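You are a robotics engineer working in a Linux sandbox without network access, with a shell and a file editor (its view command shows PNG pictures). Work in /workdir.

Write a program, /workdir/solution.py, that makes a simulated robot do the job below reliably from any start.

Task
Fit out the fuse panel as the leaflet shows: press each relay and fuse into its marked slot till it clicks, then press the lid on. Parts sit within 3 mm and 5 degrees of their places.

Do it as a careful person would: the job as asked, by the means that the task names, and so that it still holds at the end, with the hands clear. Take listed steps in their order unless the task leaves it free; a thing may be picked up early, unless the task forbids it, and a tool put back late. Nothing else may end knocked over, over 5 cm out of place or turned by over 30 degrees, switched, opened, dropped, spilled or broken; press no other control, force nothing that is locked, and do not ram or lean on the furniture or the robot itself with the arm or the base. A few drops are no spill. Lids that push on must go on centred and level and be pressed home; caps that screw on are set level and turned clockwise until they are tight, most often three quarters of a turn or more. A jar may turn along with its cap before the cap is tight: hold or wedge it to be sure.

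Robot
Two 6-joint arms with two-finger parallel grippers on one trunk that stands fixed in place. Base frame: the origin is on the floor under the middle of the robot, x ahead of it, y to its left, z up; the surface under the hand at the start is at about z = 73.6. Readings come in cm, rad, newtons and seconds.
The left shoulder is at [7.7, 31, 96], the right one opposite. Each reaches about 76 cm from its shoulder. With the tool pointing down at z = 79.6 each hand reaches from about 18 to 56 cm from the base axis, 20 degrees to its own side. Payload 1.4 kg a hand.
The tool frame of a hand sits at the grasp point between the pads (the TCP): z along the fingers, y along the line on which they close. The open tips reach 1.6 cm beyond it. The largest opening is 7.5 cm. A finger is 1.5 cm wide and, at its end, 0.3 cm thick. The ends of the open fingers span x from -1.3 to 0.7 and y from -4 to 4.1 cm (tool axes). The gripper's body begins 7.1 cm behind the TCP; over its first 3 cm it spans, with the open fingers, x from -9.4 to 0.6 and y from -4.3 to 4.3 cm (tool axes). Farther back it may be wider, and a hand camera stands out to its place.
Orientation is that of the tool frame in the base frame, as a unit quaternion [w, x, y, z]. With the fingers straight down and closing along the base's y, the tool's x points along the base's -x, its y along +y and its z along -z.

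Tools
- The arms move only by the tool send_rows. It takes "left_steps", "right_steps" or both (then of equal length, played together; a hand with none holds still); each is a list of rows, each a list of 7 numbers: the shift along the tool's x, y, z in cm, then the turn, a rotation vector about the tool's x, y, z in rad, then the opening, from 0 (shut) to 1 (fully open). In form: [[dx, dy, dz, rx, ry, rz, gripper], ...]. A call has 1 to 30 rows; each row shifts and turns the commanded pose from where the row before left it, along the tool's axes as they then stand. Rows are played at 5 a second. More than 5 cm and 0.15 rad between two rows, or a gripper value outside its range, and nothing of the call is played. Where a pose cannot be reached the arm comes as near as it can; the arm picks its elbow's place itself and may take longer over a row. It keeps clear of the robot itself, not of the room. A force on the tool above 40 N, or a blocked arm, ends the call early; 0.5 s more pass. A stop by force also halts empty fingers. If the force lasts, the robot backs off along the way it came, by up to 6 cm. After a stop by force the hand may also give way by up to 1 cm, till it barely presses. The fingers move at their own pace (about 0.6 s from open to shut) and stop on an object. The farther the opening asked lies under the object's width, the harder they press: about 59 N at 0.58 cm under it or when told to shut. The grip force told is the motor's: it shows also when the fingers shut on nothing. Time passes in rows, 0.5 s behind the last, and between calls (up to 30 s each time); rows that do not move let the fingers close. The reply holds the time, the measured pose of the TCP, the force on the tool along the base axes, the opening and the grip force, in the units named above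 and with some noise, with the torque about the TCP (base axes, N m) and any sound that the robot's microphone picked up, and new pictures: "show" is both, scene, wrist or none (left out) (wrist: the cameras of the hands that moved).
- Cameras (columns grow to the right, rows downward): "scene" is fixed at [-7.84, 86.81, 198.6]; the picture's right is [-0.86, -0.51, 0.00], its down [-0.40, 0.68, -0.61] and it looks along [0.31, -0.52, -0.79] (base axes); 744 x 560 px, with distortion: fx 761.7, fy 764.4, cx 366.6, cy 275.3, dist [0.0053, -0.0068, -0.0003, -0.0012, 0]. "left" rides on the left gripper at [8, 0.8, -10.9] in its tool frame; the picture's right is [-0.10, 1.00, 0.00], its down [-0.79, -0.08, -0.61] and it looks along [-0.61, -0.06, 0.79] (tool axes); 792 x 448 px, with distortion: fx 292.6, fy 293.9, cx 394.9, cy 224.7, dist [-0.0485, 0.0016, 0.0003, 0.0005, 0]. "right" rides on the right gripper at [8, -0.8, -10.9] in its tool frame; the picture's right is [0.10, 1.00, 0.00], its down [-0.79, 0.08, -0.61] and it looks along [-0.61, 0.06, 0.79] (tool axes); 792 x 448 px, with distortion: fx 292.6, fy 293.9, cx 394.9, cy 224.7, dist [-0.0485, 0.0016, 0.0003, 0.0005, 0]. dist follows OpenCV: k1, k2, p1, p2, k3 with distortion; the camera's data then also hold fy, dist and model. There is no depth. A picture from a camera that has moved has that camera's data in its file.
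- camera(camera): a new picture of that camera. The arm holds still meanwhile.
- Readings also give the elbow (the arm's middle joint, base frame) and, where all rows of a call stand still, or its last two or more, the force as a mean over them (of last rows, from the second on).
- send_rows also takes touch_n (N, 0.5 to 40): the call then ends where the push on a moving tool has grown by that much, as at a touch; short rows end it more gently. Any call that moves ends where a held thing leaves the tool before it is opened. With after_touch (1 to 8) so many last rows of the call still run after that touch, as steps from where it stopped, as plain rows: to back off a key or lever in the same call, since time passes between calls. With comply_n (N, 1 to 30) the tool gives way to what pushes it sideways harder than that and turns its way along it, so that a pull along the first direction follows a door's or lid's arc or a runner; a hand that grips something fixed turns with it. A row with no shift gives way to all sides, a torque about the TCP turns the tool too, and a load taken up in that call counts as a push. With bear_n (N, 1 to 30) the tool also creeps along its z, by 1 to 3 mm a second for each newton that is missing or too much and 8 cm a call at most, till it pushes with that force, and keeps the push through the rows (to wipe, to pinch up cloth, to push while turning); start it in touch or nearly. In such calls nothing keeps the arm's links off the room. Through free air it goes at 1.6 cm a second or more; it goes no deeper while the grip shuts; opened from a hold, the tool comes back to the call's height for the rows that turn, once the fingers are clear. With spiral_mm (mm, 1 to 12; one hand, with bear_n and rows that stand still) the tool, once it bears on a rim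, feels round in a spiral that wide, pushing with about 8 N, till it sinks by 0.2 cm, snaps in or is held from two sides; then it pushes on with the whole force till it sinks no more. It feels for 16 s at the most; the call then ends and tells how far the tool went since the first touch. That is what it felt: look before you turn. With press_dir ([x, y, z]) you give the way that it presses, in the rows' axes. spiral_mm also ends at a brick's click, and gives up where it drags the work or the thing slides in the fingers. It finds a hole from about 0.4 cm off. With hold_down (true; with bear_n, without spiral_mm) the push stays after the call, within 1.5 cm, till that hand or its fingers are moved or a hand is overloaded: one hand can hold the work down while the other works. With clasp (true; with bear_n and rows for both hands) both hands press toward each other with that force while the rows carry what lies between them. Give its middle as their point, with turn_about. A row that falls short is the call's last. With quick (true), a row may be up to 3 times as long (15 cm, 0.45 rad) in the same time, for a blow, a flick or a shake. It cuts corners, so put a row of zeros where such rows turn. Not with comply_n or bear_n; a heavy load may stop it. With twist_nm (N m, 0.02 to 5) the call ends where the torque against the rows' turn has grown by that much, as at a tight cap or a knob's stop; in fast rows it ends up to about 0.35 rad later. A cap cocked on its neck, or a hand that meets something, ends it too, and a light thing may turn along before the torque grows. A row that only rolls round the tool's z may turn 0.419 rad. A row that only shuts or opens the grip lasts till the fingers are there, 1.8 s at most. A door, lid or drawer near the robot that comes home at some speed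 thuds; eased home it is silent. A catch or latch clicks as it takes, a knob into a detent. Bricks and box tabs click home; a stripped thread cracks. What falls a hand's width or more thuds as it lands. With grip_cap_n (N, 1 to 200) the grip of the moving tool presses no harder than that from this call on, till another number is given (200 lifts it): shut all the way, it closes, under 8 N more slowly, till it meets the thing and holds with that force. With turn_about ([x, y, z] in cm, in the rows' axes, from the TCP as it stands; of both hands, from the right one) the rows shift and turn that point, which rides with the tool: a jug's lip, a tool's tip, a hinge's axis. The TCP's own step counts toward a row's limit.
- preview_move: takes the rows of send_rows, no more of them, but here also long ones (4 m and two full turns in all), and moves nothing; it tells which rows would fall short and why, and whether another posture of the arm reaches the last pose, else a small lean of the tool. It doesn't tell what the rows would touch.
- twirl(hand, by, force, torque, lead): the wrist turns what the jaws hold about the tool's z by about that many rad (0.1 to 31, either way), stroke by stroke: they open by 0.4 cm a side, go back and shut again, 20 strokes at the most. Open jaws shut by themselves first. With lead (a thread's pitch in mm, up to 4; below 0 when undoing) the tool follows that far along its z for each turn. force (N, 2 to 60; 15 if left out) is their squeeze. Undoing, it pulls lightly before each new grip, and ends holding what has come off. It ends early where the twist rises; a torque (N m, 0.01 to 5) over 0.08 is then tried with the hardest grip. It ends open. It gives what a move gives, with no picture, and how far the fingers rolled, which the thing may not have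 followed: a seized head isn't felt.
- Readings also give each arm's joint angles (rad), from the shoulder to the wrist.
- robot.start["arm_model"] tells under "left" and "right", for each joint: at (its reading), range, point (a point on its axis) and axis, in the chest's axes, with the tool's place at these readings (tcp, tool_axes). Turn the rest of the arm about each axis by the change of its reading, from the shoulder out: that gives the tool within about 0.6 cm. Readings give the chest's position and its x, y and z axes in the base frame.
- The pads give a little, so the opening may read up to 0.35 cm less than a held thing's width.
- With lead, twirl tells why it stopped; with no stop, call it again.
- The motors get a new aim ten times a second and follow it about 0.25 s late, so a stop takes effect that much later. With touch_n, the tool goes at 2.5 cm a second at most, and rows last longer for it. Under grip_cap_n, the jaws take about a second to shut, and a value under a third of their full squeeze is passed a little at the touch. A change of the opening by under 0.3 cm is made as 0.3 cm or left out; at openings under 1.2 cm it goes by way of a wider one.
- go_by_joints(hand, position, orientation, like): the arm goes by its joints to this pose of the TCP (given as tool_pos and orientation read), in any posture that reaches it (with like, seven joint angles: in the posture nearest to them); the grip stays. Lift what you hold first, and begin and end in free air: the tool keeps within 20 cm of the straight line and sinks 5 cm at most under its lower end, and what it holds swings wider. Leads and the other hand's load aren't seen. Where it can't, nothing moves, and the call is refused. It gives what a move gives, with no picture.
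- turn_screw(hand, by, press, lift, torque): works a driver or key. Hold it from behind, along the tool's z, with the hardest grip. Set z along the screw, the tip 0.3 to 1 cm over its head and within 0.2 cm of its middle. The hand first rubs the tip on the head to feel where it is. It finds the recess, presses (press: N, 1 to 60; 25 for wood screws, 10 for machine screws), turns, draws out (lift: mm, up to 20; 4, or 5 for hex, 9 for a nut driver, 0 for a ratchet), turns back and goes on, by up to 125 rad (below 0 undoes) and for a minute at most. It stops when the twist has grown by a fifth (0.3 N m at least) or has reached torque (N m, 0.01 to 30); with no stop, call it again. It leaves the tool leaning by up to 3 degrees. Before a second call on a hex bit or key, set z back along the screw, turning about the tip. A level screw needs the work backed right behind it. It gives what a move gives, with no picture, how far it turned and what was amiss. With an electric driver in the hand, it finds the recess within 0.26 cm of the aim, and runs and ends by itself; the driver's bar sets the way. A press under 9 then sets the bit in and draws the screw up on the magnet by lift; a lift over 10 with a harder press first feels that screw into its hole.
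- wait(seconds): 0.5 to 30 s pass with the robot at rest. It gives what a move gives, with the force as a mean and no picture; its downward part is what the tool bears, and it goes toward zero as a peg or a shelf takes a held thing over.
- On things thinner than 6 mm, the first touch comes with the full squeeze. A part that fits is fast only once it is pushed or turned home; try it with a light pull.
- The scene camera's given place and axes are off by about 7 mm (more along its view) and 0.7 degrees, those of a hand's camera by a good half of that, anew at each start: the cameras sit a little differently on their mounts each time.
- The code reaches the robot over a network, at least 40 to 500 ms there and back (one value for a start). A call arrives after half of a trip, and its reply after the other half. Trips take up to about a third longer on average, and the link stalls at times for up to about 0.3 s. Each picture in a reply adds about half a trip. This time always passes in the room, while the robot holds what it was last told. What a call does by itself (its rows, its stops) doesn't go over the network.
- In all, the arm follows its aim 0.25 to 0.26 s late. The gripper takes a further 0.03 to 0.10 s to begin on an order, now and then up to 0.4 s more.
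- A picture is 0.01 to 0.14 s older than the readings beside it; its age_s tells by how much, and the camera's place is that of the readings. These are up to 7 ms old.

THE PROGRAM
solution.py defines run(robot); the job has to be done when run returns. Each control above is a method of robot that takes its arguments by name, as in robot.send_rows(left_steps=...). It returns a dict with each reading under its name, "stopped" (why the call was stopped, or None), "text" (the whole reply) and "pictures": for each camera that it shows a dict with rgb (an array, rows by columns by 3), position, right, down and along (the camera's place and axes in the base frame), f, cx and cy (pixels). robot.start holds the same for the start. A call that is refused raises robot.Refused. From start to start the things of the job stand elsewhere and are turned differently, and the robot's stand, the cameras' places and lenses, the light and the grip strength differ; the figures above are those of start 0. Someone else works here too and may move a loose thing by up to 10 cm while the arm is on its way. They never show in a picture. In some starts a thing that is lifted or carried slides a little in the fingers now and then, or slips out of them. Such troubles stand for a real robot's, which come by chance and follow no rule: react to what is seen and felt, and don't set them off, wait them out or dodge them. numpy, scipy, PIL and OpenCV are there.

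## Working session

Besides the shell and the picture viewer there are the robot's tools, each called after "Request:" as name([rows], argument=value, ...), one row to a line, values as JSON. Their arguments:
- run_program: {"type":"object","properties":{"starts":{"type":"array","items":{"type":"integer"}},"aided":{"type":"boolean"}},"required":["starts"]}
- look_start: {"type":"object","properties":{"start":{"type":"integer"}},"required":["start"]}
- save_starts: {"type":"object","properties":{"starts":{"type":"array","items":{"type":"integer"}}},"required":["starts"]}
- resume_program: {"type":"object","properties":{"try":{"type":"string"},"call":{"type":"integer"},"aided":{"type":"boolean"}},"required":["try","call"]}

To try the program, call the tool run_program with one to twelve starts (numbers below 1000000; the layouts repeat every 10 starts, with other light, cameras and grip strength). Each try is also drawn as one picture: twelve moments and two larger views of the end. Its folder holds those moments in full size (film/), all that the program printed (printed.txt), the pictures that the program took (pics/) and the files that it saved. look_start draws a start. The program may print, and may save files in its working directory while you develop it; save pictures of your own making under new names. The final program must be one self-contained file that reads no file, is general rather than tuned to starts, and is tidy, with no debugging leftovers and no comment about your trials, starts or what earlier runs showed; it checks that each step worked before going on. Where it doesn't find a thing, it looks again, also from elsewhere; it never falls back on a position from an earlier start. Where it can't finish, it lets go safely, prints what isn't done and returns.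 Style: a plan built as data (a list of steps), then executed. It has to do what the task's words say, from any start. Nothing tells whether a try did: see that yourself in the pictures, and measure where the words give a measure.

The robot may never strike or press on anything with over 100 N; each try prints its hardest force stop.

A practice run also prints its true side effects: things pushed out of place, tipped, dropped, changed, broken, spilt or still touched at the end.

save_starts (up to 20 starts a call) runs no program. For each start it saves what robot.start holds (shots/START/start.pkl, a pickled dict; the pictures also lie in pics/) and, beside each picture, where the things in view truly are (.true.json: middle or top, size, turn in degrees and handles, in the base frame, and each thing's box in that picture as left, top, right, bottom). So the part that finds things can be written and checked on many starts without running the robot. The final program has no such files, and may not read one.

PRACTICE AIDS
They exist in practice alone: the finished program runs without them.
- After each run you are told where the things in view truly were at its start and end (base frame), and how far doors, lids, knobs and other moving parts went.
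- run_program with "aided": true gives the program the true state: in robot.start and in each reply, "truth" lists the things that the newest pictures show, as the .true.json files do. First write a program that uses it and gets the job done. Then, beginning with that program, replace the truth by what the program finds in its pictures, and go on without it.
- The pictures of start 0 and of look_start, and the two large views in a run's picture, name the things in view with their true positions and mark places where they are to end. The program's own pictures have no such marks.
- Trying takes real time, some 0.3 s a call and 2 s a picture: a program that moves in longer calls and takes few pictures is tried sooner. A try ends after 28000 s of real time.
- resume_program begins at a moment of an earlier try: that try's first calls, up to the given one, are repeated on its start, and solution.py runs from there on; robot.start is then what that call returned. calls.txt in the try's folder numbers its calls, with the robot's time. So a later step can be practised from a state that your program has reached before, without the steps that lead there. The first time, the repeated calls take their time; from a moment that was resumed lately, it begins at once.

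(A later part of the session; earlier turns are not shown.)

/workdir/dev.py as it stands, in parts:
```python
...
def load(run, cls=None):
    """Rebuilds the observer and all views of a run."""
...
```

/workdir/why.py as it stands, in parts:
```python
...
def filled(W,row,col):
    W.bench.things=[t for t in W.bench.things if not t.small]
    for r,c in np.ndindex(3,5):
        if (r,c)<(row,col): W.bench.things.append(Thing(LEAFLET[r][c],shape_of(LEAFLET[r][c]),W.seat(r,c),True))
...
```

View /workdir/v/ends.png

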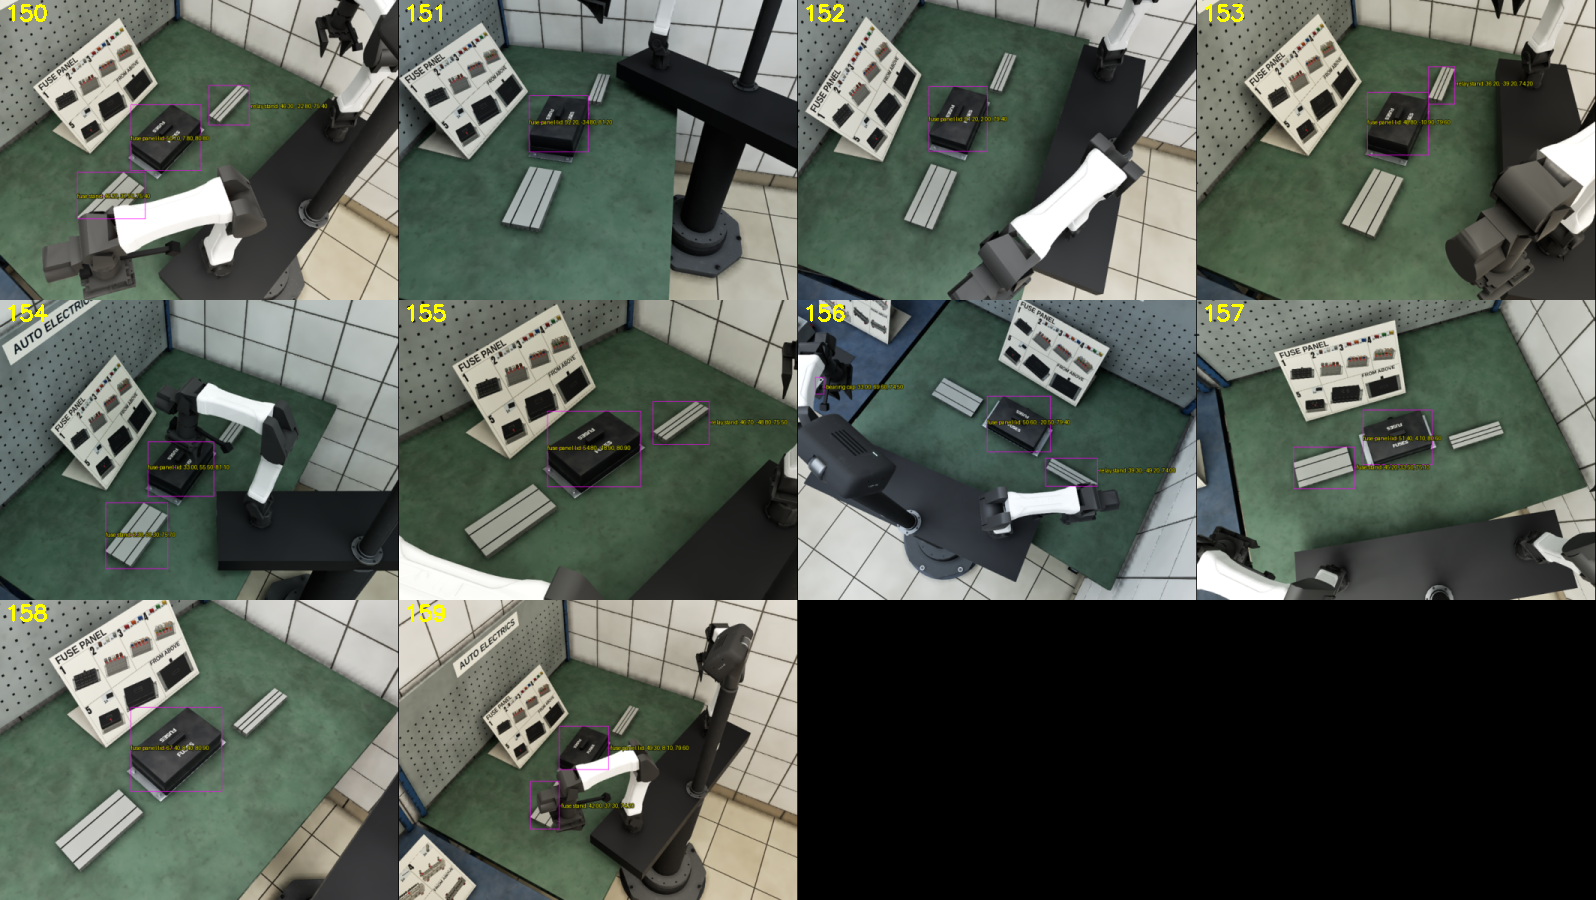

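View /workdir/runs/054_start154/film.png

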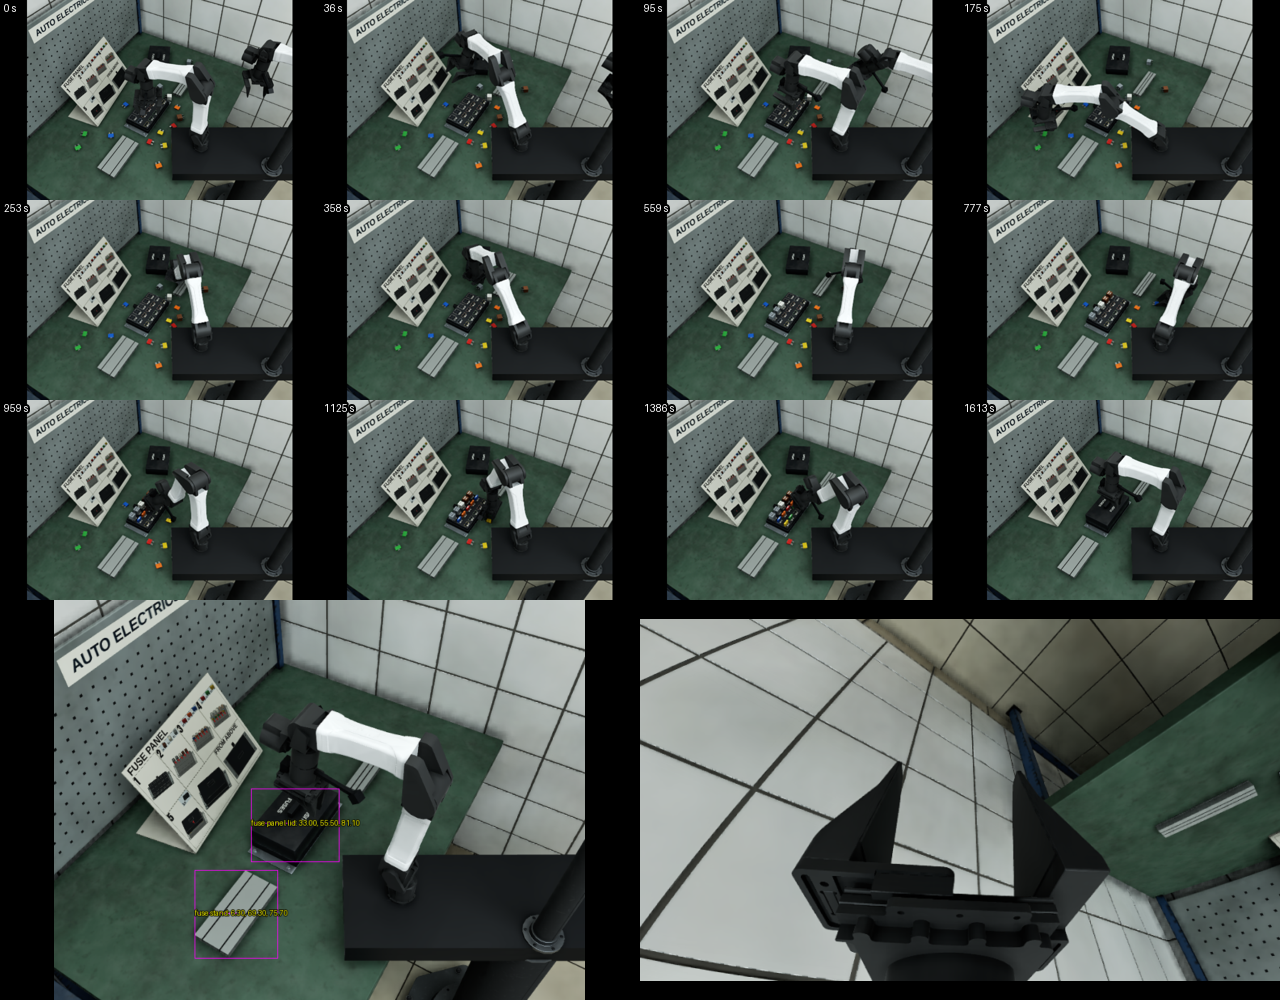

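```bash
cd /workdir && cat > /tmp/a.py <<'E'
import json,glob,cv2,numpy as np
P={150:(50.7,7.8,80.8),151:(52.2,-34.8,81.2),152:(51.2,2,79.4),153:(48.8,-10.9,79.6),154:(33,55.5,81.1),155:(54.8,-18.9,80.9),156:(50.6,-20.5,79.4),157:(51.4,4.1,80.6),158:(67.4,8.4,80.9),159:(49.3,8.1,79.6)}
ims=[]
for s,p in P.items():
    f=max(glob.glob(f'runs/054_start{s}/pics/*.png'),key=lambda f:int(f.split('/')[-1].split('_')[0]))
    im=cv2.resize(cv2.imread(f),None,fx=.62,fy=.62); cv2.putText(im,str(s),(5,22),0,.8,(0,255,255),2); ims.append(im)
ims+=[ims[0]*0]*2
cv2.imwrite('v/last_wrist.png',np.vstack([np.hstack(ims[i:i+3]) for i in range(0,12,3)]))
E
python3 - < /tmp/a.py
```

```text
(no output)
```

View /workdir/v/last_wrist.png

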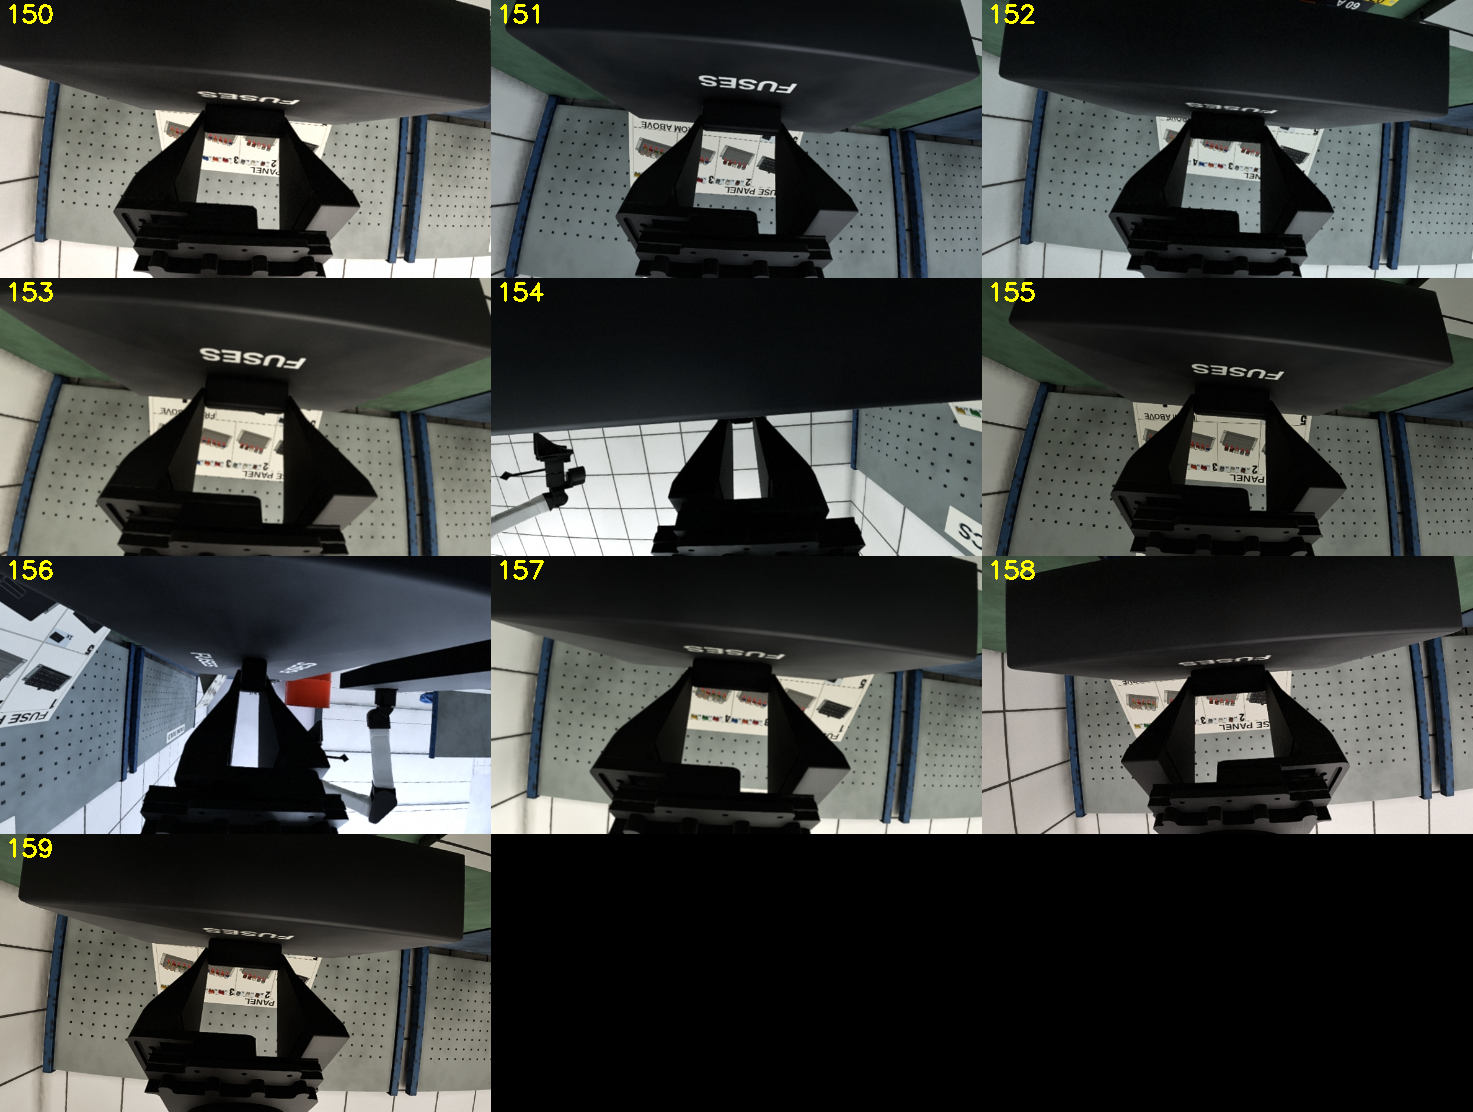

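```bash
cd /workdir && cat > /tmp/a.py <<'E'
import json,glob,cv2,numpy as np
P={150:(50.7,7.8,80.8),151:(52.2,-34.8,81.2),152:(51.2,2,79.4),153:(48.8,-10.9,79.6),154:(33,55.5,81.1),155:(54.8,-18.9,80.9),156:(50.6,-20.5,79.4),157:(51.4,4.1,80.6),158:(67.4,8.4,80.9),159:(49.3,8.1,79.6)}
ims=[]
for s,p in P.items():
    fs=sorted(glob.glob(f'runs/054_start{s}/pics/*.png'),key=lambda f:-int(f.split('/')[-1].split('_')[0]))
    for f in fs:
        j=json.load(open(f[:-4]+'.json')); q=np.array([j['right'],j['down'],j['along']])@(np.array(p)-j['position'])
        if q[2]<8: continue
        u,v=j['cx']+j['f']*q[0]/q[2],j['cy']+j['f']*q[1]/q[2]; r=j['f']*17/q[2]; k=245/r
        if not(60<u<730 and 10<v<420): continue
        im=cv2.warpAffine(cv2.imread(f),np.array([[-k,0,245+k*u],[0,-k,130+k*v]]),(490,260),flags=cv2.INTER_CUBIC)
        h=cv2.cvtColor(im,cv2.COLOR_BGR2HSV)
        if ((h[...,0]>6)&(h[...,0]<17)&(h[...,1]>170)&(h[...,2]>60)).sum()>500: break
    im=(255*(im/255)**.7).astype(np.uint8); cv2.putText(im,f'{s} {f.split("/")[-1]}',(5,22),0,.7,(0,255,255),2); ims.append(im)
ims+=[ims[0]*0]*2
cv2.imwrite('v/filled.png',np.vstack([np.hstack(ims[i:i+3]) for i in range(0,12,3)]))
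E
python3 - < /tmp/a.py
```

```text
(no output)
```

View /workdir/v/filled.png

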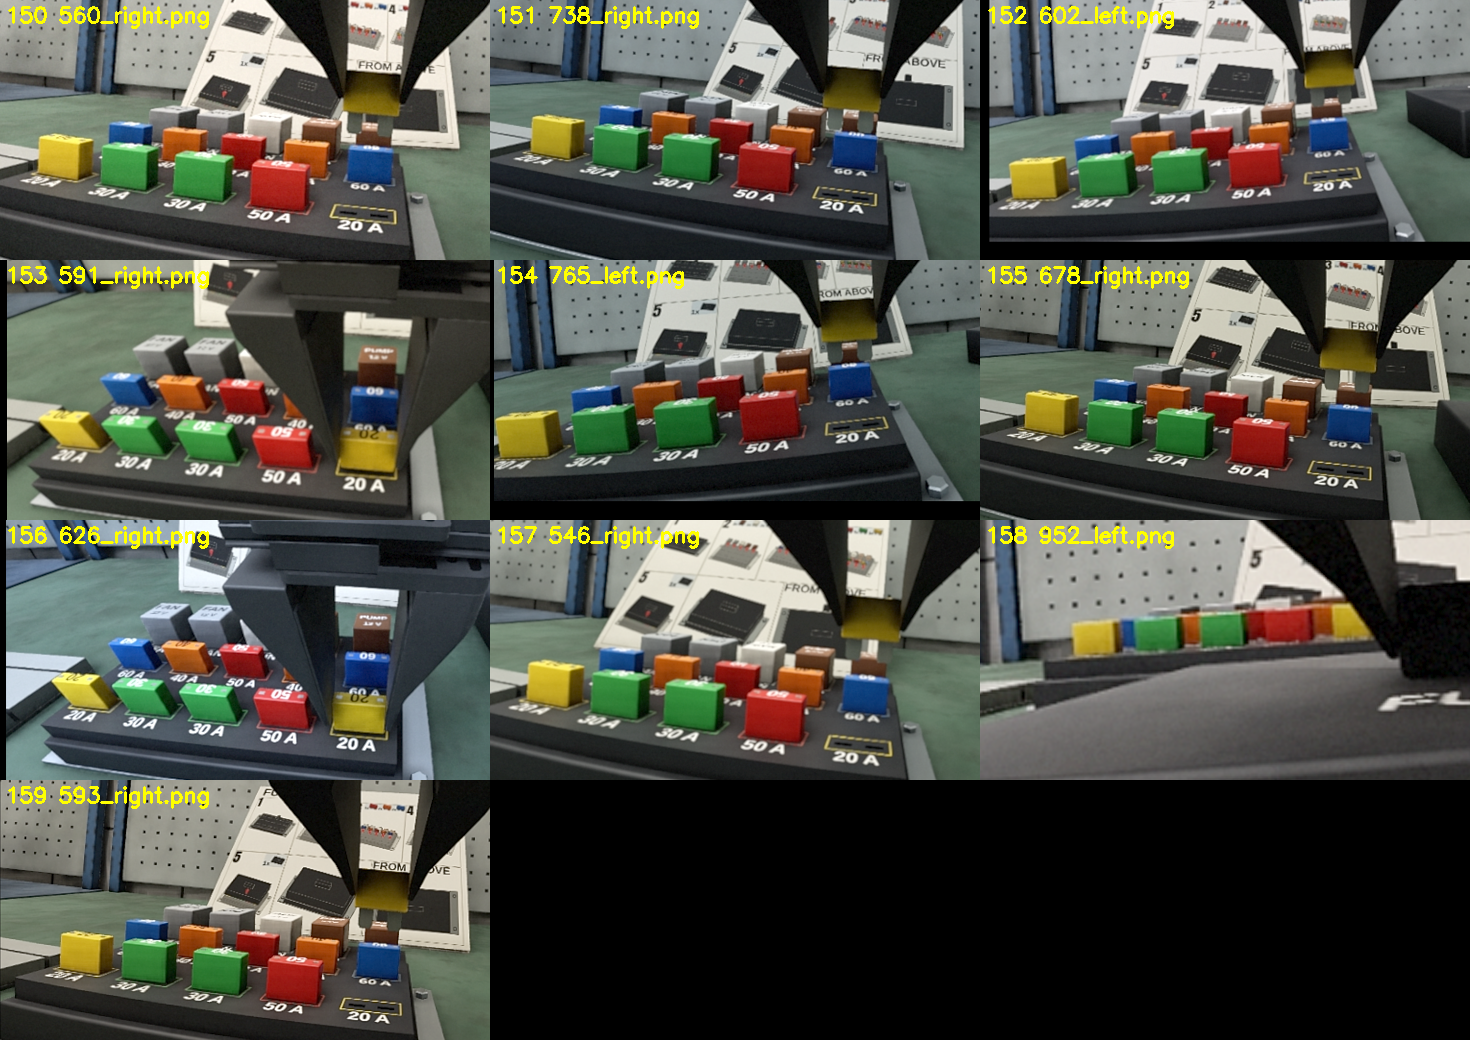

